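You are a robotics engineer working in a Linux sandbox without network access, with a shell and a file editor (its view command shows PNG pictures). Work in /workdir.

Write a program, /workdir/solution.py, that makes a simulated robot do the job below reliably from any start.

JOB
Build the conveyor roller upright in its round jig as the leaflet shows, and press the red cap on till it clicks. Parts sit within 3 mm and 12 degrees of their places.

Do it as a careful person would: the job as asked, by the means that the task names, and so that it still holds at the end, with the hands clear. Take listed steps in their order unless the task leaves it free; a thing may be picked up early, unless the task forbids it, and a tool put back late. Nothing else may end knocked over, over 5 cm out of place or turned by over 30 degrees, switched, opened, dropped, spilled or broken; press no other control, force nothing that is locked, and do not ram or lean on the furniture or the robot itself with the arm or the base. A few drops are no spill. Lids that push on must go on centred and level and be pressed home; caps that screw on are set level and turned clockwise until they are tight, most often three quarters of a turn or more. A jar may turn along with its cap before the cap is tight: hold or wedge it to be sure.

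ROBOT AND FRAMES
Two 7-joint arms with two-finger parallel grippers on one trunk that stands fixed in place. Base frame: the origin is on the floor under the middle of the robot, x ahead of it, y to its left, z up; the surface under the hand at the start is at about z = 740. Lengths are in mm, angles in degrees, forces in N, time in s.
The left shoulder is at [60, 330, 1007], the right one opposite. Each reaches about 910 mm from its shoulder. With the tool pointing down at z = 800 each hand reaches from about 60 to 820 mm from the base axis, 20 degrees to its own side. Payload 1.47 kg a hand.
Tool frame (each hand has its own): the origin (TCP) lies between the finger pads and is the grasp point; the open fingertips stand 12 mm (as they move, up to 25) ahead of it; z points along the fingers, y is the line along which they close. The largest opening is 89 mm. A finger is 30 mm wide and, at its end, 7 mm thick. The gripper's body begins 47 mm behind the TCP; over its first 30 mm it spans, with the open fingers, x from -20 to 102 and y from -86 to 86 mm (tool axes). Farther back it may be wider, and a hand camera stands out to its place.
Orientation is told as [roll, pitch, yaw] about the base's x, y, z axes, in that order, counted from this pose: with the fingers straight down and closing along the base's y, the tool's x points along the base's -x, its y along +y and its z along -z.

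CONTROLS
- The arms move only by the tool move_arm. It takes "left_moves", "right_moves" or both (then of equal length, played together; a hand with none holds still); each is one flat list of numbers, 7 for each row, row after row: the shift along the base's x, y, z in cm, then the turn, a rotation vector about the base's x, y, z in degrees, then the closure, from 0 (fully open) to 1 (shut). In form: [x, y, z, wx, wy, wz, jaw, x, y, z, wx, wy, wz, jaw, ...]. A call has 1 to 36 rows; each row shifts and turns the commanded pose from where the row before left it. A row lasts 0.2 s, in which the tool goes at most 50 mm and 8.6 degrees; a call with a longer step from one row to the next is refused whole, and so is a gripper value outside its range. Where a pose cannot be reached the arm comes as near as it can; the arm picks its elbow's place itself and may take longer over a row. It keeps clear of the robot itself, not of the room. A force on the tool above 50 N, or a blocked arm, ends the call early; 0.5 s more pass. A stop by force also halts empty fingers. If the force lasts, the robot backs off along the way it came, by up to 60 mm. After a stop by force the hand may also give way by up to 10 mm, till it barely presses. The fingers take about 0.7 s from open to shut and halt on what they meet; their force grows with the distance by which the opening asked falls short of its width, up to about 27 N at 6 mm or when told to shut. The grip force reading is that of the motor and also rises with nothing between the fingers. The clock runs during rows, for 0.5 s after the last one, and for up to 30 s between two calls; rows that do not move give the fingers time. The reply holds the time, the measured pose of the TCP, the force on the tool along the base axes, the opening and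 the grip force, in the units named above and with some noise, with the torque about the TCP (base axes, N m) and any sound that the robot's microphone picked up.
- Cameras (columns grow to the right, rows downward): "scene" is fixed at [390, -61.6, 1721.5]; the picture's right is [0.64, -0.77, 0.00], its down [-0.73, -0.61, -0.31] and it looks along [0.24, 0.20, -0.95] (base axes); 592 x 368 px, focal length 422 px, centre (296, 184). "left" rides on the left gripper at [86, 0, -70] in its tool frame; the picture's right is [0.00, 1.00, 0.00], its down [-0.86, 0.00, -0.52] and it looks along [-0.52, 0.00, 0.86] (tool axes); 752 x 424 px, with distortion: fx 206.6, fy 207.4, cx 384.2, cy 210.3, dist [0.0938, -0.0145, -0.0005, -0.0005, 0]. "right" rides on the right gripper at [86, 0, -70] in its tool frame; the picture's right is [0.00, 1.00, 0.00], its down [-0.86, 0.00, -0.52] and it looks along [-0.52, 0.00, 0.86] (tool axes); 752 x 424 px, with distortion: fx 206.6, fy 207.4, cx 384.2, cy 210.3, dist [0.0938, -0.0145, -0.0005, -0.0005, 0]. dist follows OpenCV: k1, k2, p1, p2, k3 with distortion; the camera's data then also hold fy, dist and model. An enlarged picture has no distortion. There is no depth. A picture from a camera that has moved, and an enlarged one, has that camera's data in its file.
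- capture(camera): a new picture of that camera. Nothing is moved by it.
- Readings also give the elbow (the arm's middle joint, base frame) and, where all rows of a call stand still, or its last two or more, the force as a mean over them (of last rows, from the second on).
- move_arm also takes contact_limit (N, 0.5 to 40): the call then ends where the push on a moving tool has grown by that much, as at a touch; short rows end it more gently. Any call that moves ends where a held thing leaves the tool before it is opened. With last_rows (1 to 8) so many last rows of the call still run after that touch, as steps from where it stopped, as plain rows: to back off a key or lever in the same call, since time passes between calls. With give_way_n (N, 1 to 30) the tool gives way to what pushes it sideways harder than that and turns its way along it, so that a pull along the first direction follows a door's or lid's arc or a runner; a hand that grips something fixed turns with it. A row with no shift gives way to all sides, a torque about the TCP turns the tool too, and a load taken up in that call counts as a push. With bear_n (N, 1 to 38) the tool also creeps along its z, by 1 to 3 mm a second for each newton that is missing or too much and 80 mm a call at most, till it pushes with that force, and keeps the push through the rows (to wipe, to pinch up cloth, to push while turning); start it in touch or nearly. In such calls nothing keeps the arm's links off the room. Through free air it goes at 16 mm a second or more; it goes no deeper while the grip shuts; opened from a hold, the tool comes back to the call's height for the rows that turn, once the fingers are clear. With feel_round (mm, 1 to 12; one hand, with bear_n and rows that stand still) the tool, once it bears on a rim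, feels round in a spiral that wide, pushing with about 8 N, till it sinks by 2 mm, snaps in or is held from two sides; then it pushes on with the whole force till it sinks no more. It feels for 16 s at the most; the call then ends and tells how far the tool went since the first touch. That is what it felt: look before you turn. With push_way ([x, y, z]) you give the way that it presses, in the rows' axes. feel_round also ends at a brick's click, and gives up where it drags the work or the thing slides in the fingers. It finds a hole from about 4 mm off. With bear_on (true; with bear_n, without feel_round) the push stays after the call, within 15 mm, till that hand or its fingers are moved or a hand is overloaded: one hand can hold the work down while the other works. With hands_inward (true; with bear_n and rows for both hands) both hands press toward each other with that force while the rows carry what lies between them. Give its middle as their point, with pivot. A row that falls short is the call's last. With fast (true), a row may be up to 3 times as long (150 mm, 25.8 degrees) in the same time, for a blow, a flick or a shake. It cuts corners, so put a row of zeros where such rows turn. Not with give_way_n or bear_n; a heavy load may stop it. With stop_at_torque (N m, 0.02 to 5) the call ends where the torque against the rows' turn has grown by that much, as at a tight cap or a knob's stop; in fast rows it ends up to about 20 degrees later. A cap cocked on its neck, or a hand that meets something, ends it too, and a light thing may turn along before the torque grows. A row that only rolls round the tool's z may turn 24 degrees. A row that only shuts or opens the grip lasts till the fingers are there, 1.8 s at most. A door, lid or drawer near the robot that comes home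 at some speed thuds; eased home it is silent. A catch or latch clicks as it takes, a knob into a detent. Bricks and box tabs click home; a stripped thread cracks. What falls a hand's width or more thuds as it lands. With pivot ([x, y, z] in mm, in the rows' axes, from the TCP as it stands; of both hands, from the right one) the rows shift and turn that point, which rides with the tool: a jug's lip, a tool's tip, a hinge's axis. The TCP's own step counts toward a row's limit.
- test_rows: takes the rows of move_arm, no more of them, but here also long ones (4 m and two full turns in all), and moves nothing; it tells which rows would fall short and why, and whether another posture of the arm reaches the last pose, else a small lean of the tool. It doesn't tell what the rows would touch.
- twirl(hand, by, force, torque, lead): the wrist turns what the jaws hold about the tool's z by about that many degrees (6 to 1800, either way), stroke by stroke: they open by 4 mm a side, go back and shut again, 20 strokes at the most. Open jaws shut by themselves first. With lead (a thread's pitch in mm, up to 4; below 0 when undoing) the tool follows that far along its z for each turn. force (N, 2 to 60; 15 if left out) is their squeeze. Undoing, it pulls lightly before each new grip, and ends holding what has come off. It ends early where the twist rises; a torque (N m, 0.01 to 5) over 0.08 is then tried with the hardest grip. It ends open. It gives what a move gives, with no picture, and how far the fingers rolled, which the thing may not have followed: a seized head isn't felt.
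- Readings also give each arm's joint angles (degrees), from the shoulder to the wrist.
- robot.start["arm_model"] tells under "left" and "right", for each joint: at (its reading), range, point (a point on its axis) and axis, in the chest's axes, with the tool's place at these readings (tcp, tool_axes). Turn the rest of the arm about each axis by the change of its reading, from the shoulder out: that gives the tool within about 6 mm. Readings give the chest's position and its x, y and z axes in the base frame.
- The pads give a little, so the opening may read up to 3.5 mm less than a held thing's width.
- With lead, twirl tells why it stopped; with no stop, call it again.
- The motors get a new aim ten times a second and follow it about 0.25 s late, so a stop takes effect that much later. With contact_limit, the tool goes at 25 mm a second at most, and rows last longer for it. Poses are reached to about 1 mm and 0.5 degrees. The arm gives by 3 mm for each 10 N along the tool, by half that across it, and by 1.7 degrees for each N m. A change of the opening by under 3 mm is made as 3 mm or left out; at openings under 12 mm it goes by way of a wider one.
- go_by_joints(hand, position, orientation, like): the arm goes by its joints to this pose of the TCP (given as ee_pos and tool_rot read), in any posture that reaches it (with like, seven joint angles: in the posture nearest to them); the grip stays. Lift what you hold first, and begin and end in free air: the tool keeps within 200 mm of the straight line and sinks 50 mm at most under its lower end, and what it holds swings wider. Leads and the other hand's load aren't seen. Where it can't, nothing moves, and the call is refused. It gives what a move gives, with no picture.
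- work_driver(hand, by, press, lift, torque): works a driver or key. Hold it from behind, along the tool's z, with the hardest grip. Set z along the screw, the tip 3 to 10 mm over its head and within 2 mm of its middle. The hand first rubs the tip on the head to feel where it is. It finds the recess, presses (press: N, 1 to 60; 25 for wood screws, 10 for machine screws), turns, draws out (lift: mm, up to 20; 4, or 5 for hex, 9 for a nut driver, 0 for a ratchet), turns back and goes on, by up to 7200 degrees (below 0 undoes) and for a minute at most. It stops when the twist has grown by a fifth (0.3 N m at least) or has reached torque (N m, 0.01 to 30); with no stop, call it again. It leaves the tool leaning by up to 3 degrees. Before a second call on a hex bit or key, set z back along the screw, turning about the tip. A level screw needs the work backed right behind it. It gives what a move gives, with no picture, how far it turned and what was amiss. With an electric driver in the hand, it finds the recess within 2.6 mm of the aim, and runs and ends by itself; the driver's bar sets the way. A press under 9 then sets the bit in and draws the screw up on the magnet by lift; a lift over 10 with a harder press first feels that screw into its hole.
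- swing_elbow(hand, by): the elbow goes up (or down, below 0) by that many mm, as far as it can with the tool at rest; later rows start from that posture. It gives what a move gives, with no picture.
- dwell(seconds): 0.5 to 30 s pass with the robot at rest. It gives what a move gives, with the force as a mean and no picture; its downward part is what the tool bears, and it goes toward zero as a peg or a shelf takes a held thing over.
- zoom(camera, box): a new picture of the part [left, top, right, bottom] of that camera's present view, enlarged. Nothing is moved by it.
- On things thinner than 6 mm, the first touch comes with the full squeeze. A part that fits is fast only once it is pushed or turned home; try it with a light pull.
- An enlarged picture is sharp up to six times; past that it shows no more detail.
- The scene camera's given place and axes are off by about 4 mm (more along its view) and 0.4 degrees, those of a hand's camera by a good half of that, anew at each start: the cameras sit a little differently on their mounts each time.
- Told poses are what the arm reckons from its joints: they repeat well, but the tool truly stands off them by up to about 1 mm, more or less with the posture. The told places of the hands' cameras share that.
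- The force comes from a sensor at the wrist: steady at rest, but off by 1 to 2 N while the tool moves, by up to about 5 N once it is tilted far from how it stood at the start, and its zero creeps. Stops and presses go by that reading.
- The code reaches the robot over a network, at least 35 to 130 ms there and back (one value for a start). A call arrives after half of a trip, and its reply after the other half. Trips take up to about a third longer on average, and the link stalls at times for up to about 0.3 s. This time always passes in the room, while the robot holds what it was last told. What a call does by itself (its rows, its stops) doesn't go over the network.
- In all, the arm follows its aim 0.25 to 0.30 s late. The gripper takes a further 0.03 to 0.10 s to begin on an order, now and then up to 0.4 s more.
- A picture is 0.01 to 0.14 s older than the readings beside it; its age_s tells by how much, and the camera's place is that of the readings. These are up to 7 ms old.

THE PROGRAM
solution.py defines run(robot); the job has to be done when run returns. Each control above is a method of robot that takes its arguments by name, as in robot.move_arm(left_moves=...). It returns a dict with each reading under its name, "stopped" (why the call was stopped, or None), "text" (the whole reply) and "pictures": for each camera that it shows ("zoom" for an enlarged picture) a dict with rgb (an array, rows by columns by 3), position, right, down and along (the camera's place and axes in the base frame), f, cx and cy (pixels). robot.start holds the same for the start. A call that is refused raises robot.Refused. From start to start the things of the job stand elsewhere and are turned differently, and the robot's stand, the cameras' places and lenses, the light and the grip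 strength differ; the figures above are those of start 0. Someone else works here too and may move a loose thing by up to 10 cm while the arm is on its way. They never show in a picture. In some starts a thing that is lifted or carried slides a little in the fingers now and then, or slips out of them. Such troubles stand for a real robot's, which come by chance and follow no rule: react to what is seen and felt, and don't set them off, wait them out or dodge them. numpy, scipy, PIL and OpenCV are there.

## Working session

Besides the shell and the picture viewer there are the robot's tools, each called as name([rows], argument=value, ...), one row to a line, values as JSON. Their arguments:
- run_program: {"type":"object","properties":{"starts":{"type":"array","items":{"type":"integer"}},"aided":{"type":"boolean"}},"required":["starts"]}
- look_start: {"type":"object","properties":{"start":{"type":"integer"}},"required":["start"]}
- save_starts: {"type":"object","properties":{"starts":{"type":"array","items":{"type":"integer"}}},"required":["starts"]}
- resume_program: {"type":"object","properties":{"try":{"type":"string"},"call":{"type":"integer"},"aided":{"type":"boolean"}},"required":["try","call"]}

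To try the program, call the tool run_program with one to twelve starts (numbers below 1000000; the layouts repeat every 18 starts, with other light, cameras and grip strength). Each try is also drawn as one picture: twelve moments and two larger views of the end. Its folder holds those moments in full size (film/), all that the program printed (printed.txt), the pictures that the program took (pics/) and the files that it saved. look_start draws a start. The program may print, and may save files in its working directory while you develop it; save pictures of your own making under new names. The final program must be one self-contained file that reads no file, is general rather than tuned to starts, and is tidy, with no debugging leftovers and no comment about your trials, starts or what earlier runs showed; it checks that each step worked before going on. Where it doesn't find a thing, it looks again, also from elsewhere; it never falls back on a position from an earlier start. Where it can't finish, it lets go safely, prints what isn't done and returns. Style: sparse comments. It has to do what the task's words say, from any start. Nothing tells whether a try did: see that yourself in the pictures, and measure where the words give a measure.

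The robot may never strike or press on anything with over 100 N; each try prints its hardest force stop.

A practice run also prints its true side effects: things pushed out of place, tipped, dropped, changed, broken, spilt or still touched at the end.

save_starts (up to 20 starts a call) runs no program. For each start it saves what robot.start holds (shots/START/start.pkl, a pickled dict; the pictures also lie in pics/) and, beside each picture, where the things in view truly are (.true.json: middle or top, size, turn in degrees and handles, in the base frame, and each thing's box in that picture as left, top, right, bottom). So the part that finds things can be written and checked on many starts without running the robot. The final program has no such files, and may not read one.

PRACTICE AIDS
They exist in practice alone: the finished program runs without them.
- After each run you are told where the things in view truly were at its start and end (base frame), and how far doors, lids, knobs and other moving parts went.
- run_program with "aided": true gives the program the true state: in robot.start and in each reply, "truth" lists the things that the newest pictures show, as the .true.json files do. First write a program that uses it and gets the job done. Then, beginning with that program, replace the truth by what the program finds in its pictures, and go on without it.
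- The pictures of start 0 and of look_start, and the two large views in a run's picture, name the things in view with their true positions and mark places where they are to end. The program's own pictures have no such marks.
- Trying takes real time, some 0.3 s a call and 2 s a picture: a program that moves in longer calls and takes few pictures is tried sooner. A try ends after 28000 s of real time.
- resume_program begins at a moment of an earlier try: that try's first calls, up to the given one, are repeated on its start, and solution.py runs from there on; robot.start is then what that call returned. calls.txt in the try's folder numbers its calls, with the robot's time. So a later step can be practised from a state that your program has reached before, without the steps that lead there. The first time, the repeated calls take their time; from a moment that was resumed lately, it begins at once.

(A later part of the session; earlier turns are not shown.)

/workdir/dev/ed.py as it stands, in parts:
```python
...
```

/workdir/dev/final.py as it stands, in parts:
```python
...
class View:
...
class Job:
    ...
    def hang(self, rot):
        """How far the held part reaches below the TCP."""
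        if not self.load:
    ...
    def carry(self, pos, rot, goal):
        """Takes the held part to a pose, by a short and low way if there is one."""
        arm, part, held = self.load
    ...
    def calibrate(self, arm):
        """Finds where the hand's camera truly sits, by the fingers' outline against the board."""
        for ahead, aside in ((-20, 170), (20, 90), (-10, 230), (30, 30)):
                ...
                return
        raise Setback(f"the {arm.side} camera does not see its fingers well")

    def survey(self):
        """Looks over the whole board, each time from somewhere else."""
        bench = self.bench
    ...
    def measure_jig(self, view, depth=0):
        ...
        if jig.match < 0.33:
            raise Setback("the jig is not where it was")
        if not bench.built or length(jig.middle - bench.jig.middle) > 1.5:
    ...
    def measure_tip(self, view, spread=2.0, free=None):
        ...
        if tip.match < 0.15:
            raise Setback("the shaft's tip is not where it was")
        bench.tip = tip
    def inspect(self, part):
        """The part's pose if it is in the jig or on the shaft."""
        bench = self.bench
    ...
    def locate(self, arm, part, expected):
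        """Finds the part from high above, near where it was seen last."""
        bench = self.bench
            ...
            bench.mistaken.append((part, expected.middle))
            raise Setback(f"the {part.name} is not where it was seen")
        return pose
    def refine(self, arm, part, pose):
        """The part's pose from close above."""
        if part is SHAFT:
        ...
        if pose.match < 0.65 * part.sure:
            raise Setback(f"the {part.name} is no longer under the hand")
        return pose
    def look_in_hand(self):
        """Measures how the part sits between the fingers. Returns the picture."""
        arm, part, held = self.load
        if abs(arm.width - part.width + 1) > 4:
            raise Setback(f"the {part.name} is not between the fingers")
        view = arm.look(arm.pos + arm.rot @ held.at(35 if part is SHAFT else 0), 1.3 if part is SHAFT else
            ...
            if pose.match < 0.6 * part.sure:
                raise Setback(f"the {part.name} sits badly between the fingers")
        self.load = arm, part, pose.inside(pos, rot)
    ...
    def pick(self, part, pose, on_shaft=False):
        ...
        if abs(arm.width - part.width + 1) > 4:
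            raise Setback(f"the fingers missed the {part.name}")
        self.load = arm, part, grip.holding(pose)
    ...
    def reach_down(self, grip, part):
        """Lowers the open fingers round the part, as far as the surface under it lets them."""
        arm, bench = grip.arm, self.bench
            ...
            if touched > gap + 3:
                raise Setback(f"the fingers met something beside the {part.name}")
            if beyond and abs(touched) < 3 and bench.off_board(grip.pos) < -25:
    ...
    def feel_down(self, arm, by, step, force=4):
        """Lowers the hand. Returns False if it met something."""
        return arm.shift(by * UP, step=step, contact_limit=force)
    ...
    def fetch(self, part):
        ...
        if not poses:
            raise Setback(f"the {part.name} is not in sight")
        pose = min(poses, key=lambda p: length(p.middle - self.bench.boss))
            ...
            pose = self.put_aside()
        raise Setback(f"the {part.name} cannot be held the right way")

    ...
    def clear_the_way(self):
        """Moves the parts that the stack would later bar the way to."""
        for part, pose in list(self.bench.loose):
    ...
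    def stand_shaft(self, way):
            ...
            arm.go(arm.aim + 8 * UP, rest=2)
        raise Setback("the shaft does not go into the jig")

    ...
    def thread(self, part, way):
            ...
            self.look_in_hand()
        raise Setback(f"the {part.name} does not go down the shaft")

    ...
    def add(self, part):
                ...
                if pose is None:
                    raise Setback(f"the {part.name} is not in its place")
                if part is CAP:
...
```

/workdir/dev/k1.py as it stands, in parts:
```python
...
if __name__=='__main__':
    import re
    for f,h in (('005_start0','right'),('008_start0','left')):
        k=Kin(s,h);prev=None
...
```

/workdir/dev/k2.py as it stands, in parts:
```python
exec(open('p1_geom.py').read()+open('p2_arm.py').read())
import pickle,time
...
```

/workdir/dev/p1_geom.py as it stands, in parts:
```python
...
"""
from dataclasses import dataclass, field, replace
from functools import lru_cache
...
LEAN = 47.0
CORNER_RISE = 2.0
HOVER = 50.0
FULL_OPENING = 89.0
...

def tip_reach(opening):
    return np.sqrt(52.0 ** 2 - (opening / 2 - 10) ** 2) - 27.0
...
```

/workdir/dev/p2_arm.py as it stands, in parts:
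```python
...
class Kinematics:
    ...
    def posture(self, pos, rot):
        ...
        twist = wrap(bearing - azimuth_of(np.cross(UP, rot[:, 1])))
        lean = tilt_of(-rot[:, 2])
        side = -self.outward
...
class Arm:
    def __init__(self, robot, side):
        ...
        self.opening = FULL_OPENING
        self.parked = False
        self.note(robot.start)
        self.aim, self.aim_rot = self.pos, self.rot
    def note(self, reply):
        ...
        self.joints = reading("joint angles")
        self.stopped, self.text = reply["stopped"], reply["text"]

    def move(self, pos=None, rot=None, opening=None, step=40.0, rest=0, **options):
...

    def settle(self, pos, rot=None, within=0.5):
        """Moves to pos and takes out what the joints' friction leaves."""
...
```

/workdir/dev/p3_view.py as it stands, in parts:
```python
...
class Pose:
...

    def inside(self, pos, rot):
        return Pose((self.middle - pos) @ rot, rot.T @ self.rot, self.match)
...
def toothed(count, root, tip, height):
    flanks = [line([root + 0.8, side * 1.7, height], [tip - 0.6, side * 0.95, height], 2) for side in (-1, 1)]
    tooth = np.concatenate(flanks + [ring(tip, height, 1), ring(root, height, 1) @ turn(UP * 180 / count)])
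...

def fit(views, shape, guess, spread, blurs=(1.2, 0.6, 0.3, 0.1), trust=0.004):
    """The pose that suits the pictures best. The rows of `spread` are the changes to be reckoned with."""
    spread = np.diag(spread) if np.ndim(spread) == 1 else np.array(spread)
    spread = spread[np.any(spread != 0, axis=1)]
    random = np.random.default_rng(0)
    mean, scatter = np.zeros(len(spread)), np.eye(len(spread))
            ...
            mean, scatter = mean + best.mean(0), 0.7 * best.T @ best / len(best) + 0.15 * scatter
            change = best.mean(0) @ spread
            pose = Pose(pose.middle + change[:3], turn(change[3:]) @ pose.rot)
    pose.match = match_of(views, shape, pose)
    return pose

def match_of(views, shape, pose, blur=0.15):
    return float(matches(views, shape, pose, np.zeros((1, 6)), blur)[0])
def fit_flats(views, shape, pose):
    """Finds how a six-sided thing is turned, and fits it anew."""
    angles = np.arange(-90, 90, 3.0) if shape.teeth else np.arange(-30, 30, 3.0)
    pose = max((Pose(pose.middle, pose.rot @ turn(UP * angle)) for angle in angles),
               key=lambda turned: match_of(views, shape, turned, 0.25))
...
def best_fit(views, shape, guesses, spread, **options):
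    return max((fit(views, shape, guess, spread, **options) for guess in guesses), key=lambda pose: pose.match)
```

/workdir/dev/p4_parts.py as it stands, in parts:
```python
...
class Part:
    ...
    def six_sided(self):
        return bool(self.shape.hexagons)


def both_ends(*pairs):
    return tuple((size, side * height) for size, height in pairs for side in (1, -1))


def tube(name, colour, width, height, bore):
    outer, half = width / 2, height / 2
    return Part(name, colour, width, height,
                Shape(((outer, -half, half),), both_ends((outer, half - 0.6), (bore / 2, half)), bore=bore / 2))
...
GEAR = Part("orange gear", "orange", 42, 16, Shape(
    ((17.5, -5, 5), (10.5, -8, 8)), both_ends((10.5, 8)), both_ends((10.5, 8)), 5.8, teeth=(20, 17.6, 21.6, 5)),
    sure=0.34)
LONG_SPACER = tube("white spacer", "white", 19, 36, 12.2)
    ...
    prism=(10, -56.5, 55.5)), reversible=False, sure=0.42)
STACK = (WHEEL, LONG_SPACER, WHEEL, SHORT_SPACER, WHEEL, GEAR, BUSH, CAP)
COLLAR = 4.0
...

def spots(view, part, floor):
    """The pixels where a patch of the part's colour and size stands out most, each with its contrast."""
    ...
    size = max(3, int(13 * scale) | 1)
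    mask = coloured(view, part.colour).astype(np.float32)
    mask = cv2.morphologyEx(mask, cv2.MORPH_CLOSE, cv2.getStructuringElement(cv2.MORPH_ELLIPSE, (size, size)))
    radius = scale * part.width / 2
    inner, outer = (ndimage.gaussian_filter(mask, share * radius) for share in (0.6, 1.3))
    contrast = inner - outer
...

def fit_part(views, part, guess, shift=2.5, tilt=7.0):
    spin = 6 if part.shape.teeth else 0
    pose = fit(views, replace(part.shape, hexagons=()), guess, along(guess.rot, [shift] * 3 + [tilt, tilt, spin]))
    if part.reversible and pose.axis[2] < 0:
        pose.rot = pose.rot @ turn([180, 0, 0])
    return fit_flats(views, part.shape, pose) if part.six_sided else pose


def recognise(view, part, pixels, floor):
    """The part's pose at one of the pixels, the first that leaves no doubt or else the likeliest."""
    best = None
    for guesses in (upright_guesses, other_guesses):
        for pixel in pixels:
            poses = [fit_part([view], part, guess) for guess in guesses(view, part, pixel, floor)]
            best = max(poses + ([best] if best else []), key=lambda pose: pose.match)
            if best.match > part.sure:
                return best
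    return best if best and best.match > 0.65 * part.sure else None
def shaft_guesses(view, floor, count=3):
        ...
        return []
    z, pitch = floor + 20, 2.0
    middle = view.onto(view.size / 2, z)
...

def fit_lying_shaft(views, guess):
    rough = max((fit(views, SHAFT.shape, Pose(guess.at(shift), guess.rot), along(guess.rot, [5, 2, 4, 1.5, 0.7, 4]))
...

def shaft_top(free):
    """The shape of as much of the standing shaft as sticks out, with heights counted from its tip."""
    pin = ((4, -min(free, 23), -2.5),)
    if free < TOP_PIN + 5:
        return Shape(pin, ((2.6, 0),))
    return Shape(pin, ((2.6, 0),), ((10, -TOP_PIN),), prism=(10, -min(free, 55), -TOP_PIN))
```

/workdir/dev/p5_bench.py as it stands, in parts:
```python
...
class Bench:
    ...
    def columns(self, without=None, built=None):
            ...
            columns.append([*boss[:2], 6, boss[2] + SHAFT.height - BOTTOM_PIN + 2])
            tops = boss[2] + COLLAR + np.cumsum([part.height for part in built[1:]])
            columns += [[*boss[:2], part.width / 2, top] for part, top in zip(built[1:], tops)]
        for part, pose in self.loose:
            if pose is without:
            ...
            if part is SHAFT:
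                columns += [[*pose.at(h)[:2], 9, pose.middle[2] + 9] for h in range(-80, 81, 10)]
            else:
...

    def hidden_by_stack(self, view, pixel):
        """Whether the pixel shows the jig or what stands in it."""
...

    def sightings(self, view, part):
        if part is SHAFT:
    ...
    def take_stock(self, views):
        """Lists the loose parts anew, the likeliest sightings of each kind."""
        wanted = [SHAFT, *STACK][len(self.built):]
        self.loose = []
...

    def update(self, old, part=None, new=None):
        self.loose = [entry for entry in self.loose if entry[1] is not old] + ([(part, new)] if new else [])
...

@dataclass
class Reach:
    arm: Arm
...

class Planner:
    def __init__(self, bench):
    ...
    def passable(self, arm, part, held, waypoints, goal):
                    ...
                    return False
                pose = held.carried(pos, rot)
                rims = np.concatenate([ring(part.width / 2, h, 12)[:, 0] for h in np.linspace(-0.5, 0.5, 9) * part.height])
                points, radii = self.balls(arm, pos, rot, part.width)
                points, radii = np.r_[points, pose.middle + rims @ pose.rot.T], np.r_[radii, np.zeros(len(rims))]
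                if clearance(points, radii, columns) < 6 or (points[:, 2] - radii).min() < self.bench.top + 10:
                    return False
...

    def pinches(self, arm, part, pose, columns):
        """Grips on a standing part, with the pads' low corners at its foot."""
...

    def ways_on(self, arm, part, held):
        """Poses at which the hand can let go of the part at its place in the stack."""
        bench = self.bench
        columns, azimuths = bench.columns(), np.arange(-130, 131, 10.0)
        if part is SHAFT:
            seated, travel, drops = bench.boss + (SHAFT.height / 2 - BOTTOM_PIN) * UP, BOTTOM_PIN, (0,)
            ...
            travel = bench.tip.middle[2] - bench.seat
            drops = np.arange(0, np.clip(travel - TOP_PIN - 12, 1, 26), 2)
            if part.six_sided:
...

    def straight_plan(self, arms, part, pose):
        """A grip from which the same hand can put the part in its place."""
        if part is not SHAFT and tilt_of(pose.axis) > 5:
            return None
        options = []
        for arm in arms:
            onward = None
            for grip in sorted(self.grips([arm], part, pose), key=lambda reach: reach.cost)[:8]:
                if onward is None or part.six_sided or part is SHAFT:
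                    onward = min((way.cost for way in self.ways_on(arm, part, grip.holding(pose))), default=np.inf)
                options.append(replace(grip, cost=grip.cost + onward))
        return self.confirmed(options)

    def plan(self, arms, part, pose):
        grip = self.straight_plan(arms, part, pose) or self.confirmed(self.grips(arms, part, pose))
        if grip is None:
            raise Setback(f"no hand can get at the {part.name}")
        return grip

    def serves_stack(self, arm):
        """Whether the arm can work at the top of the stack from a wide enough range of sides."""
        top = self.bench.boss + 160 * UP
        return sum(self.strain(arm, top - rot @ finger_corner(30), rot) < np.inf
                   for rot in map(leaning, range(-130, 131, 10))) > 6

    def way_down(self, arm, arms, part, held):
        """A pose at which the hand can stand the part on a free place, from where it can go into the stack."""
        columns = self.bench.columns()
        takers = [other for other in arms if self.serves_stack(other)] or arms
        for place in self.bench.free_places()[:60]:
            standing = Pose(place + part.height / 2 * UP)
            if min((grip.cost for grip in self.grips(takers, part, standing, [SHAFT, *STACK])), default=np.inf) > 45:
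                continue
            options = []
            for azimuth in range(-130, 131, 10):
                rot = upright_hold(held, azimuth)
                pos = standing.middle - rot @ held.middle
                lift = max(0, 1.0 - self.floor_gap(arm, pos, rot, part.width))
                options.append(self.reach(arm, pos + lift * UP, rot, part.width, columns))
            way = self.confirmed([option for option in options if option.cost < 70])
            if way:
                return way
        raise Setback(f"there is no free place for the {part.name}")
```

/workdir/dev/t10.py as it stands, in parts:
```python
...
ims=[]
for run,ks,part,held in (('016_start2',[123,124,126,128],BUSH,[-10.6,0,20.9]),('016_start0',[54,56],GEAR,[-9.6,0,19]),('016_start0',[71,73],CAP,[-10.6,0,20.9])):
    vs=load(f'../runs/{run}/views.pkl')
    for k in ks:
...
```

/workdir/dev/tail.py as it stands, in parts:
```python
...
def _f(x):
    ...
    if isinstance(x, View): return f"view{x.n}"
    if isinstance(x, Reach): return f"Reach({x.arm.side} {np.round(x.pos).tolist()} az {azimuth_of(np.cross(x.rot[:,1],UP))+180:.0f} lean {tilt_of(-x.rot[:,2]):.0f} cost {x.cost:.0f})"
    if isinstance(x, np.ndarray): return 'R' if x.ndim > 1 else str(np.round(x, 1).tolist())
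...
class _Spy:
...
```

View /workdir/m.png

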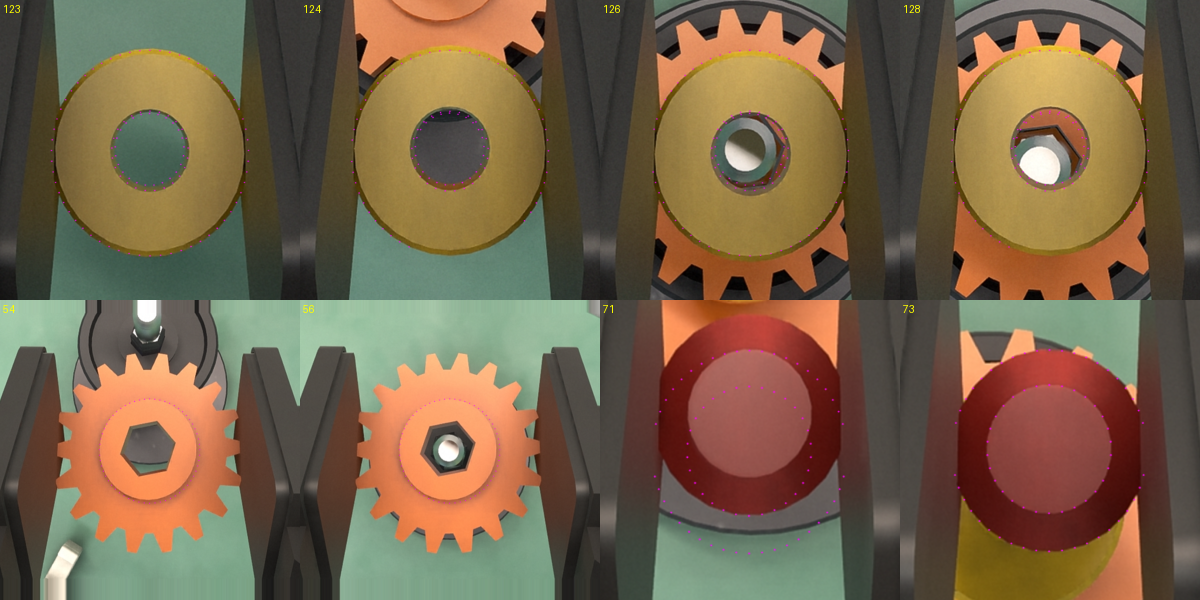

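```bash
cd /workdir/dev; cat > t11.py <<'E'
from lib import *
vs=load('../runs/016_start0/views.pkl')
v=V(vs[52]); 
p=fit_part([v],GEAR,Pose(np.array([620.9,125.1,754.2])),1.5,0.1)
p=Pose(v.onto(v.project(p.middle),754.2),turn_between(p.axis,UP)@p.rot)
p=fit([v],GEAR.shape,p,[.3,.3,0,0,0,1],blurs=(.2,.1)); print(p.middle,p.match)
def scan(name,f,vals): print(name,' '.join(f"{x:.1f}:{match_of([v],f(x),p,0.1):.2f}" for x in vals))
scan('hub',lambda r:Shape((),((r,8),)),np.arange(10,11.6,.2))
scan('hex',lambda r:Shape((),(),((r,8),)),np.arange(10,11.6,.2))
class E_:
    def __init__(s,e): s.e=e
    def outline(s,eye): return s.e
rep=lambda t:E_(np.concatenate([t@turn(UP*18*k) for k in range(20)]))
scan('tip',lambda r:rep(ring(r,5,1)),np.arange(20.6,22.3,.2))
scan('root',lambda r:rep(ring(r,5,1)@turn(UP*9)),np.arange(16.6,18.5,.2))
for r in (18.4,20.8):
    scan(f'flank{r}',lambda w:rep(np.concatenate([line([r,s*w,5],[r+1,s*(w-.29),5],2)[:1] for s in(-1,1)])),np.arange(.6,2.5,.15))
E
python3 t11.py
```

```text
[620.85 125.17 754.2 ] 0.45731275783739206
hub 10.0:0.03 10.2:0.23 10.4:0.68 10.6:0.71 10.8:0.23 11.0:0.10 11.2:0.34 11.4:0.53
hex 10.0:0.57 10.2:0.75 10.4:0.88 10.6:0.91 10.8:0.78 11.0:0.56 11.2:0.32 11.4:0.15
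tip 20.6:0.02 20.8:0.02 21.0:0.02 21.2:0.06 21.4:0.16 21.6:0.23 21.8:0.18 22.0:0.13 22.2:0.13
root 16.6:0.01 16.8:0.01 17.0:-0.00 17.2:0.03 17.4:0.11 17.6:0.15 17.8:0.07 18.0:-0.04 18.2:-0.08 18.4:-0.09
flank18.4 0.6:0.08 0.8:0.08 0.9:0.10 1.1:0.10 1.2:0.08 1.4:0.08 1.5:0.09 1.7:0.09 1.8:0.07 2.0:0.07 2.1:0.08 2.3:0.09 2.4:0.07
flank20.8 0.6:0.01 0.8:0.02 0.9:0.03 1.1:0.03 1.2:0.02 1.4:0.03 1.5:0.06 1.7:0.07 1.8:0.04 2.0:0.02 2.1:0.01 2.3:0.02 2.4:0.02
```

```bash
cd /workdir/dev; cat >> t11.py <<'E'
print('---')
for k,pp in ((52,p),):
    ang=np.arange(0,360,.5); rr=np.arange(15,24,.1)
    pts=pp.middle+(rr[:,None,None]*np.array([heading(a) for a in ang])[None]+5*UP)@pp.rot.T
    im=v.sample(v.rgb,pts); m=(im[...,0]>im[...,1]*1.05)
    prof=15+m.sum(0)*.1
    F=np.fft.rfft(prof-prof.mean()); n=np.abs(F).argmax(); print('teeth',n,'phase',-np.degrees(np.angle(F[n]))/n, np.percentile(prof,[10,90]))
    for r in (17.8,18.5,19.5,20.5,21.2): print(r, round(m[int((r-15)*10)].mean()*np.pi*r/n,2))
E
python3 t11.py | sed -n '/---/,$p'
```

```text
---
teeth 18 phase -0.9290020028833756 [18.1 21.8]
17.8 3.11
18.5 2.33
19.5 1.97
20.5 1.63
21.2 1.41
```

```bash
cd /workdir/dev; python3 - <<'E'
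from ed import *
sub('p4_parts.py','teeth=(20, 17.6, 21.6, 5)','teeth=(18, 17.7, 21.6, 5)')
sub('p3_view.py','side * 1.7, height], [tip - 0.6, side * 0.95','side * 2.2, height], [tip - 0.6, side * 1.35')
sub('p3_view.py','''    angles = np.arange(-90, 90, 3.0) if shape.teeth else np.arange(-30, 30, 3.0)
    pose = max((Pose(pose.middle, pose.rot @ turn(UP * angle)) for angle in angles),''','''    pose = max((Pose(pose.middle, pose.rot @ turn(UP * angle)) for angle in range(-30, 30, 2)),''')
E
python3 t11.py | sed -n '1,/---/p'
```

```text
[620.87 125.18 754.2 ] 0.6825764663710305
hub 10.0:0.03 10.2:0.22 10.4:0.68 10.6:0.70 10.8:0.24 11.0:0.10 11.2:0.32 11.4:0.53
hex 10.0:0.57 10.2:0.74 10.4:0.88 10.6:0.91 10.8:0.79 11.0:0.56 11.2:0.32 11.4:0.14
tip 20.6:-0.00 20.8:0.02 21.0:0.03 21.2:0.07 21.4:0.17 21.6:0.23 21.8:0.19 22.0:0.13 22.2:0.12
root 16.6:0.01 16.8:0.01 17.0:0.00 17.2:0.03 17.4:0.10 17.6:0.14 17.8:0.05 18.0:-0.04 18.2:-0.07 18.4:-0.07
flank18.4 0.6:0.10 0.8:0.10 0.9:0.08 1.1:0.07 1.2:0.09 1.4:0.10 1.5:0.08 1.7:0.07 1.8:0.08 2.0:0.09 2.1:0.07 2.3:0.06 2.4:0.07
flank20.8 0.6:0.03 0.8:0.03 0.9:0.03 1.1:0.05 1.2:0.06 1.4:0.06 1.5:0.03 1.7:0.02 1.8:0.03 2.0:0.05 2.1:0.05 2.3:0.04 2.4:0.03
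---
```

```bash
cd /workdir/dev; python3 - <<'E'
from ed import *
# ---- geometry
sub('p1_geom.py','CORNER_RISE = 2.0\n','SKIM = 1.2\n')
sub('p1_geom.py','def tip_reach','''def upright_lean(axis):
    """The hand's lean at which an axis, given in the tool frame, stands upright."""
    return float(np.degrees(np.arctan2(axis[0], -axis[2])))


def tip_reach''')
sub('p2_arm.py','lean = tilt_of(-rot[:, 2])','lean = np.degrees(np.arcsin(rot[:, 2] @ heading(bearing)))')
sub('p2_arm.py','''        self.stopped, self.text = reply["stopped"], reply["text"]
''','''        self.stopped = reply["stopped"]
        self.clicked |= bool(re.search(r"heard:.*(snap|click)", reply["text"]))
''')
sub('p2_arm.py','        self.parked = False\n        self.note','        self.parked = self.clicked = False\n        self.note')
sub('p1_geom.py','from dataclasses','import re\nfrom dataclasses')
sub('p2_arm.py','    def settle(self','''    def press_down(self, force):
        self.move(rest=10, bear_n=force, push_way=[0, 0, -1])
        self.aim = self.pos

    def settle(self''')
# ---- fitting
sub('p3_view.py','''    def inside(self''','''    def changed(self, change):
        return Pose(self.middle + change[:3], turn(change[3:]) @ self.rot)

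    def inside(self''')
sub('p3_view.py','''            change = best.mean(0) @ spread
            pose = Pose(pose.middle + change[:3], turn(change[3:]) @ pose.rot)
''','''            pose = pose.changed(best.mean(0) @ spread)
''')
sub('p3_view.py','''    spread = np.diag(spread) if np.ndim(spread) == 1 else np.array(spread)
    spread = spread[np.any(spread != 0, axis=1)]
    random''','''    spread = rows_of(spread)
    random''')
sub('p3_view.py','def fit(views','''def rows_of(spread):
    spread = np.diag(spread) if np.ndim(spread) == 1 else np.array(spread)
    return spread[np.any(spread != 0, axis=1)]


def fit(views''')
sub('p3_view.py','def match_of(views','''def fit_closely(views, shape, guess, spread):
    """Like fit, for a good guess, from which edges near by must not draw the shape away."""
    spread = rows_of(spread)
    steps = np.random.default_rng(0).normal(size=(500 * len(spread), len(spread)))
    merit = matches(views, shape, guess, steps @ spread, 0.25) - 0.004 * (steps ** 2).sum(1)
    start = guess.changed(steps[merit.argmax()] @ spread)
    return best_of(fit(views, shape, start, spread / 3, blurs=(0.2, 0.1)), fit(views, shape, guess, spread))


def best_of(*poses):
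    return max(poses, key=lambda pose: pose.match)


def match_of(views''')
sub('p3_view.py','return max((fit(views, shape, guess, spread, **options) for guess in guesses), key=lambda pose: pose.match)','return best_of(*(fit(views, shape, guess, spread, **options) for guess in guesses))')
# ---- parts
sub('p4_parts.py','''    sure=0.34)''','''    sure=0.5)''')
sub('p4_parts.py','''        return bool(self.shape.hexagons)
''','''        return bool(self.shape.hexagons)

    def span(self, held):
        """The width between the fingers for a pose in the tool frame."""
        return self.height if abs(held.axis[1]) > 0.7 else self.width

    def rims(self, pose):
        points = np.concatenate([ring(self.width / 2, h * self.height, 12)[:, 0] for h in np.linspace(-0.5, 0.5, 9)])
        return pose.middle + points @ pose.rot.T
''')
sub('p4_parts.py','def spots(view, part, floor):','def spots(view, part, floor, hidden=None):')
sub('p4_parts.py','''astype(np.float32)
    mask = cv2.morph''','''astype(np.float32)
    if hidden is not None:
        mask[hidden] = 0
    mask = cv2.morph''')
between('p4_parts.py','def fit_part','def recognise','''def fit_part(views, part, guess, shift=2.5, tilt=7.0):
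    spread = along(guess.rot, [shift] * 3 + [tilt, tilt, 6 if part.shape.teeth else 0])
    pose = fit_closely(views, replace(part.shape, hexagons=()), guess, spread)
    return fit_flats(views, part.shape, pose) if part.six_sided else pose


def flipped(pose):
    return Pose(pose.middle, pose.rot @ turn([180, 0, 0]), pose.match)


def colour_share(view, part, pose):
    """How much of the part's body, as the pose puts it in the picture, has the part's colour."""
    body = Pose(pose.middle, 0.8 * pose.rot)
    return float(view.sample(coloured(view, part.colour).astype(np.float32), part.rims(body)[None]).mean())


''')
sub('p4_parts.py','best = max(poses + ([best] if best else []), key=lambda pose: pose.match)','best = best_of(*poses, best or poses[0])')
sub('p4_parts.py','''    z, pitch = floor + 20, 2.0''','''    z, pitch = floor + 14, 2.0''')
between('p4_parts.py','def fit_lying_shaft','def shaft_top','''def fit_lying_shaft(views, guess, tilts=(0,)):
    guesses = [Pose(guess.at(shift), guess.rot @ turn([0, tilt, 0])) for shift in (-9, 0, 9) for tilt in tilts]
    rough = best_fit(views, SHAFT.shape, guesses, along(guess.rot, [6, 2, 4, 1.5, 1.5, 4]))
    return fit(views, SHAFT.shape, rough, along(rough.rot, [2, 0.5, 1.5, 0.3, 0.7, 4]), blurs=(0.6, 0.3, 0.1))


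def fit_held(view, part, expected):
    """The pose of a part between the fingers, in which it may have slid down or swivelled."""
    rot = view.hand[1]
    spin = [0, 0, 0, *expected.axis * (part.six_sided or part is SHAFT)]
    sliding = np.r_[along(rot, [0.7, 0.2, 0.7, 0, 0, 0]), [[0, 0, 2.5, 0, 0, 0], spin]]
    swivelling = np.r_[along(rot, [1, 0.2, 1, 0, 1 if part is SHAFT else 4, 0]), [[0, 0, 1.5, 0, 0, 0], spin]]
    slid = best_of(*(fit_closely([view], part.shape, expected.changed(np.r_[-sunk * UP, 0, 0, 0]), sliding)
                     for sunk in ((0, 7, 14) if part.height > 20 else (0, 5))))
    poses = [fit_closely([view], part.shape, slid, swivelling)]
    if max(slid.match, poses[0].match) < min(part.sure, expected.match - 0.08):
        swivels = [slid.changed(np.r_[0, 0, 0, pitch * rot[:, 1]]) for pitch in (-30, -18, -7, 7, 18, 30)]
        poses += [fit_closely([view], part.shape, guess, 2 * swivelling) if part is SHAFT else fit_part([view], part, guess)
                  for guess in swivels]
    swivelled = best_of(*poses)
    return swivelled if swivelled.match > slid.match + (0.01 if part is SHAFT else 0.07) else slid


''')
between('p4_parts.py','def shaft_top',None,'''def shaft_top(free):
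    """The shape of as much of the standing shaft as sticks out, with heights counted from its tip."""
    pin, rings = ((4, -min(free, 23), -2.5),), ((2.6, 0), (4, -2.5))
    if free < TOP_PIN + 5:
        return Shape(pin, rings)
    return Shape(pin, rings, ((10, -TOP_PIN),), prism=(10, -min(free, 55), -TOP_PIN))
''')
# ---- bench
sub('p5_bench.py','''            tops = boss[2] + COLLAR + np.cumsum([part.height for part in built[1:]])
            columns += [[*boss[:2], part.width / 2, top] for part, top in zip(built[1:], tops)]
''','''            tops = boss[2] + COLLAR + np.cumsum([part.height for part in built[1:]])
            columns += [[*boss[:2], part.width / 2, top - 2 * part.six_sided] for part, top in zip(built[1:], tops)]
''')
sub('p5_bench.py','[[*pose.at(h)[:2], 9, pose.middle[2] + 9] for h','[[*pose.at(h)[:2], 9, pose.at(h)[2] + 9] for h')
between('p5_bench.py','    def hidden_by_stack','    def sightings','''    def stack_mask(self, view, with_base):
        """The pixels that show the jig, what stands in it, or the shaft's cradle."""
        mask = np.zeros(view.rgb.shape[:2], np.uint8)
        posts = len(self.posts)
        columns = self.columns()[:2 + posts + len(self.built)]
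        bottoms = [self.top, columns[0, 3]] + [self.top] * posts + [self.boss[2]] * len(self.built)
        for (x, y, radius, top), bottom in list(zip(columns, bottoms))[0 if with_base else 1:]:
            points = np.concatenate([ring(radius + 2, z, 24)[:, 0] for z in (bottom, top)]) + [x, y, 0]
            cv2.fillConvexPoly(mask, cv2.convexHull(view.project(points).clip(-9000, 9000).astype(np.int32)), 1)
        return mask > 0

    def candidates(self, view, part):
        """The pixels at which a loose part of this kind may be, each with its contrast."""
        hidden = None if part.colour in HUES else self.stack_mask(view, part.colour == "black")
        found = []
        for contrast, pixel in spots(view, part, self.top, hidden)[:30]:
            place = view.onto(pixel, self.top + 7)
            if part.colour in HUES or (place[0] > self.low[0] - 45 and view.shows(place[None])[0]):
                found.append((contrast * (0.4 if self.off_board(place) > 35 else 1), pixel))
        return sorted(found, key=lambda spot: -spot[0])[:10]

''')
between('p5_bench.py','        wanted = [SHAFT, *STACK]','    def update','''        wanted, first = ORDER[len(self.built):], not self.loose and not self.built
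        self.loose = []
        for part in dict.fromkeys(wanted):
            sightings = [(merit * 0.5 ** self.doubts(part, pose), pose)
                         for view in views for merit, pose in self.sightings(view, part)]
            distinct = []
            for _, pose in sorted(sightings, key=lambda sighting: -sighting[0]):
                if all(length((pose.middle - other.middle)[:2]) > 30 for other in distinct):
                    distinct.append(pose)
            self.loose += [(part, pose) for pose in distinct[:wanted.count(part)]]
            if first:
                self.mistaken += [(part, pose.middle) for pose in distinct[wanted.count(part):]]

    def doubts(self, part, pose):
        return (sum(kind is part and length((at - pose.middle)[:2]) < 20 for kind, at in self.mistaken)
                + (self.off_board(pose.middle) > 35))

    def count_in(self, part):
        self.built.append(part)
        alike = sorted((pose for kind, pose in self.loose if kind is part), key=lambda pose: -pose.match)
        for pose in alike[ORDER[len(self.built):].count(part):]:
            self.update(pose)

''')
sub('p4_parts.py','STACK = (WHEEL,','ORDER = (SHAFT, WHEEL,')
between('p5_bench.py','@dataclass\nclass Reach','class Planner','''def right_way_up(part, held):
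    """A held pose, with that end of a reversible part called its top which the hand can turn upward."""
    return flipped(held) if part.reversible and not -45 < upright_lean(held.axis) <= 135 else held


@dataclass
class Reach:
    arm: Arm
    pos: np.ndarray
    rot: np.ndarray
    opening: float
    cost: float

    def holding(self, part, pose):
        """The pose that a part has in the tool frame once the pads have squared it up."""
        held = pose.inside(self.pos, self.rot)
        square = unit(held.axis * ([0, 1, 0] if abs(held.axis[1]) > 0.7 else [1, 0, 1]))
        return right_way_up(part, Pose(held.middle * [1, 0, 1], turn_between(held.axis, square) @ held.rot, 1.0))


''')
sub('p5_bench.py','''                pose = held.carried(pos, rot)
                rims = np.concatenate([ring(part.width / 2, h, 12)[:, 0] for h in np.linspace(-0.5, 0.5, 9) * part.height])
                points, radii = self.balls(arm, pos, rot, part.width)
                points, radii = np.r_[points, pose.middle + rims @ pose.rot.T], np.r_[radii, np.zeros(len(rims))]
''','''                rims = part.rims(held.carried(pos, rot))
                points, radii = self.balls(arm, pos, rot, part.span(held))
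                points, radii = np.r_[points, rims], np.r_[radii, np.zeros(len(rims))]
''')
between('p5_bench.py','    def pinches','    def ways_on','''    def grip(self, arm, middle, depth, span, azimuth, lean, columns, cost):
        """A grip whose lowest pad corners reach `depth` below a part's middle, or as far as the floor lets them."""
        rot, side, angle = leaning(azimuth, lean), np.sign(lean), np.radians(abs(lean))
        behind = depth * np.tan(angle)
        ahead = min(depth / np.tan(angle), 30 / np.cos(angle) - behind)
        corner = middle - depth * UP - side * (ahead - behind) / 2 * heading(azimuth)
        pos = corner - rot @ (finger_corner(span - 1.5) * [side, 1, 1])
        if self.strain(arm, pos, rot) < np.inf:
            lift = max(0, *(SKIM - self.floor_gap(arm, pos, rot, span + play) for play in (-1.5, 12)))
            if lift < min(depth + 1.5, 7.5):
                return self.reach(arm, pos + lift * UP, rot, span, columns, cost + 8 * lift)
        return Reach(arm, pos, rot, span, np.inf)

    def grips(self, arms, part, pose, handy=True, built=None):
        """Grips on a loose part. The handy ones hold it the way that it can go into the stack."""
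        middle, azimuth = pose.middle, azimuth_of(pose.axis)
        if abs(pose.axis[2]) > 0.7:
            depth = part.height / 2 - SKIM
            leans = (LEAN,) if handy else (LEAN, 25, 62, 5, -20)
            ways = [(part.width, a, lean, 300 * abs(pose.axis @ heading(a + 90)) + abs(lean - LEAN))
                    for a in range(-130, 131, 10) for lean in leans]
        else:
            middle = pose.at(-2.5 * (part is SHAFT))
            depth = np.clip(middle[2] - self.bench.floor(middle) - SKIM, 4, 14)
            leans = (-22, -12, -4) if part is SHAFT else (-43, -32, -22, -12, -4)
            turns = (0, 180) if part.reversible or not handy else (0,)
            ways = [(part.width, azimuth + t, lean, 1.5 * abs(lean + 25))
                    for t in turns for lean in (leans if handy else (-20, 5, 25, LEAN))]
            if not handy and part is not SHAFT:
                ways += [(part.height, azimuth + t, lean, 30) for t in (90, -90) for lean in (-20, 5, 25, LEAN)]
        columns = self.bench.columns(pose, built)
        grips = [self.grip(arm, middle, depth, span, a, lean, columns, cost) for arm in arms for span, a, lean, cost in ways]
        return sorted((grip for grip in grips if grip.cost < np.inf), key=lambda grip: grip.cost)

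''')
sub('p5_bench.py','''        columns, azimuths = bench.columns(), np.arange(-130, 131, 10.0)
''','''        if abs(held.axis[1]) > 0.1 or not 38 < upright_lean(held.axis) < 95:
            return
        columns, azimuths = bench.columns(), np.arange(-130, 131, 10.0)
''')
sub('p5_bench.py','drops = np.arange(0, np.clip(travel - TOP_PIN - 12, 1, 26), 2)','drops = np.arange(0, np.clip(travel - 7 - TOP_PIN * part.six_sided, 1, 40), 1.5)')
between('p5_bench.py','    def straight_plan','    def serves_stack','''    def straight_plan(self, arms, part, pose):
        """A grip from which the same hand can put the part in its place."""
        if propped(part, pose):
            return None
        options = []
        for arm in arms:
            for grip in self.grips([arm], part, pose)[:8 if part.six_sided else 4]:
                onward = min((way.cost for way in self.ways_on(arm, part, grip.holding(part, pose))), default=np.inf)
                options.append(replace(grip, cost=grip.cost + onward))
        return self.confirmed(options)

    def plan(self, arms, part, pose):
        return self.straight_plan(arms, part, pose) or self.confirmed(self.grips(arms, part, pose, handy=False))

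    def lookout(self, arms, point):
        """A pose from which a hand's camera sees a point from above."""
        options = []
        for arm in arms:
            azimuth = azimuth_of(point - arm.kinematics.shoulder)
            for back in (0, 70, 140, 210, 280):
                pos, rot = point + 200 * UP - back * heading(azimuth), leaning(azimuth)
                options.append(Reach(arm, pos, rot, FULL_OPENING, self.strain(arm, pos, rot) + back / 3))
        return self.confirmed(options)

''')
between('p5_bench.py','    def way_down',None,'''    def way_down(self, arm, arms, part, held):
        """A pose at which the hand can leave the part on a free place, so that a handy grip is then to be had."""
        takers = [other for other in arms if self.serves_stack(other)] or arms
        upright = upright_lean(held.axis)
        holds = [(leaning(0, np.clip(lean, -32, 60)), False) for lean in wrap(upright + np.array([90, -90]))
                 if -55 < lean < 75]
        if abs(held.axis[1]) > 0.7:
            holds = [(leaning(0, 25), False)]
        elif part is not SHAFT and -30 < upright < 72:
            holds.insert(0, (upright_hold(held, 0), True))
        for allowed in (50, 110, 200):
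            for hold, standing in holds:
                for place in self.bench.free_places()[:60]:
                    way = self.way_down_at(place, arm, takers, part, held, hold, standing, allowed + 60 * (not standing))
                    if way:
                        return way
        raise Setback(f"there is no free place for the {part.name}")

    def way_down_at(self, place, arm, takers, part, held, hold, standing, allowed):
        bench, columns = self.bench, self.bench.columns()

        def handy(pose):
            grips = self.grips(takers, part, pose, built=bench.built if part is SHAFT else ORDER)
            return grips and grips[0].cost < allowed

        rest = place + (part.height if standing else part.width) / 2 * UP
        if standing and not handy(Pose(rest)):
            return None
        options = []
        for azimuth in range(-130, 131, 10):
            rot = turn(UP * azimuth) @ hold
            pos = rest - rot @ held.middle
            rims = part.rims(held.carried(pos, rot))
            if self.strain(arm, pos, rot) > allowed + 25 or bench.off_board(rims).max() > -10:
                continue
            if clearance(rims, np.zeros(len(rims)), columns) < 12:
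                continue
            lift = max(0, SKIM - self.floor_gap(arm, pos, rot, part.span(held)), place[2] - rims[:, 2].min())
            if lift < 12 and (standing or handy(Pose(rest, lying(azimuth_of(rot @ held.axis))))):
                options.append(self.reach(arm, pos + lift * UP, rot, part.span(held), columns))
        return self.confirmed([option for option in options if option.cost < allowed + 25])
''')
sub('p5_bench.py','def right_way_up','''def propped(part, pose):
    """Whether a part neither stands nor lies flat, so that it is best set down before it is used."""
    return part is not SHAFT and abs(wrap(tilt_of(pose.axis), 90)) > 6


def right_way_up''')
E
cat > p6_job.py <<'E'


# ---------------------------------------------------------------- the job

class Job:
    def __init__(self, robot):
        self.robot = robot
        self.arms = [Arm(robot, side) for side in ("left", "right")]
        self.bench = Bench()
        self.planner = Planner(self.bench)
        self.load = None
        self.surveys = 0

    # ---- getting about

    def hang(self, rot):
        """How far the held part reaches below the TCP."""
        if not self.load:
            return 0.0
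        _, part, held = self.load
        return -part.rims(held.carried(np.zeros(3), rot))[:, 2].min()

    def rise(self, arm):
        high = self.planner.over(arm, arm.aim, arm.aim_rot, self.hang(arm.aim_rot))
        if high[2] > arm.aim[2] + 1:
            straight = HOVER
            if self.bench.tip and length((arm.aim - self.bench.boss)[:2]) < 35:
                straight = max(HOVER, self.bench.tip.middle[2] + 45 - arm.aim[2])
            arm.go(arm.aim + min(straight, high[2] - arm.aim[2]) * UP, step=15)
            arm.go(high, step=30)

    def park(self, arm):
        if not arm.parked:
            self.rise(arm)
            arm.travel(*park_pose(arm))
            arm.parked = True

    def come_over(self, arm, pos, rot):
        for other in self.arms:
            if other is not arm:
                self.park(other)
        self.rise(arm)
        arm.travel(self.planner.over(arm, pos, rot, self.hang(rot)), rot, toward=pos)

    def carry(self, pos, rot, goal):
        """Takes the held part to a pose, by a short and low way if there is one."""
        arm, part, held = self.load
        climb = max(pos[2] - arm.aim[2], 0) * UP
        ways = [[], [(arm.aim + climb / 2, arm.aim_rot)], [(arm.aim + climb, arm.aim_rot)],
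                [(arm.aim + climb + 45 * UP, arm.aim_rot), (pos + 45 * UP, rot)]]
        for waypoints in ways:
            if self.planner.passable(arm, part, held, waypoints + [(pos, rot)], goal):
                for waypoint in waypoints:
                    arm.go(*waypoint)
                break
        else:
            self.come_over(arm, pos, rot)
        arm.go(pos, rot, rest=2)

    def feel_down(self, arm, by, step, force=4):
        """Lowers the hand. Returns False if it met something."""
        return arm.shift(-by * UP, step=step, contact_limit=force)

    # ---- looking

    def look_from(self, arm, eye, rot, point, zoom):
        self.come_over(arm, eye - rot @ CAMERA_PLACE, rot)
        arm.go(opening=FULL_OPENING, rest=2)
        return arm.look(point, zoom)

    def get_ready(self):
        for arm in self.arms:
            self.park(arm)
            arm.go(opening=FULL_OPENING, rest=1)
        self.bench.find_board([arm.look(np.array([600.0, 0.0, self.bench.top]), 1.1) for arm in self.arms])
        for arm in self.arms:
            self.calibrate(arm)
        self.survey()

    def calibrate(self, arm):
        """Finds where the hand's camera truly sits, by the fingers' outline against the board."""
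        found = []
        for ahead, aside in ((-20, 170), (20, 90), (-10, 230), (30, 30)):
            arm.mount = np.zeros(3)
            rot = leaning(0)
            eye = self.bench.middle + [ahead, aside * arm.kinematics.outward, 340]
            view = self.look_from(arm, eye, rot, eye - rot @ (CAMERA_PLACE - [0, 0, 5]), 2.6)
            (pos, rot, opening), view.hand = view.hand, None
            guesses = [Pose(pos + deeper * view.axes[2] + lower * view.axes[1], rot)
                       for deeper in (-7, 0, 7) for lower in (-5, 0, 5)]
            pads = best_fit([view], Pads(opening), guesses, [2, 2, 2, 0, 0, 0], blurs=(1, 0.5, 0.2), trust=0.001)
            found.append(pads.inside(pos, rot))
            if pads.match > 0.68:
                break
        if best_of(*found).match < 0.45:
            raise Setback(f"the {arm.side} camera does not see its fingers well")
        arm.mount = -best_of(*found).middle

    def survey(self):
        """Looks over the whole board, each time from somewhere else."""
        bench = self.bench
        ahead, aside, height = ((-110, 170, 450), (-40, 110, 420), (-130, 250, 470), (-70, 210, 380))[self.surveys % 4]
        self.surveys += 1
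        views = []
        for arm in self.arms:
            side = arm.kinematics.outward
            eye = bench.middle + [ahead, aside * side, height]
            views.append(self.look_from(arm, eye, leaning(0, 23), bench.middle + [-15, 170 * side, 0], height / 250))
        jig = bench.find_jig(views)
        if bench.jig is None or length((jig.middle - bench.jig.middle)[:2]) > 8:
            first = bench.jig is None
            bench.place_jig(jig)
            self.measure_jig(self.look_at_stack(), 4 * first)
            bench.top = bench.jig.middle[2] - JIG.height / 2
        bench.find_board(views)
        bench.take_stock(views)

    def look_at_stack(self, aside=0):
        bench = self.bench
        back, height = (30, 230) if bench.tip is None else (180, 335)
        options = []
        for arm in self.arms:
            azimuth = azimuth_of(bench.boss - arm.kinematics.shoulder) + aside * arm.kinematics.outward
            eye, rot = bench.boss - back * heading(azimuth) + height * UP, leaning(azimuth)
            options.append((self.planner.strain(arm, eye - rot @ CAMERA_PLACE, rot) + 40 * arm.parked, eye, rot, arm))
        _, eye, rot, arm = min(options, key=lambda option: option[0])
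        return self.look_from(arm, eye, rot, bench.boss + (-10 if bench.tip is None else 70) * UP, 3.6)

    def measure_jig(self, view, depth=0):
        bench = self.bench
        shape = JIG_BASE if bench.tip else JIG.shape
        jig = best_of(fit_closely([view], shape, bench.jig, [3, 3, depth, 0, 0, 0]),
                      fit_closely([view], shape, bench.jig, [0.8, 0.8, 0, 0, 0, 0]))
        if jig.match < 0.3:
            raise Setback("the jig is not where it was")
        if not bench.tip or length(jig.middle - bench.jig.middle) > 2:
            bench.place_jig(jig)

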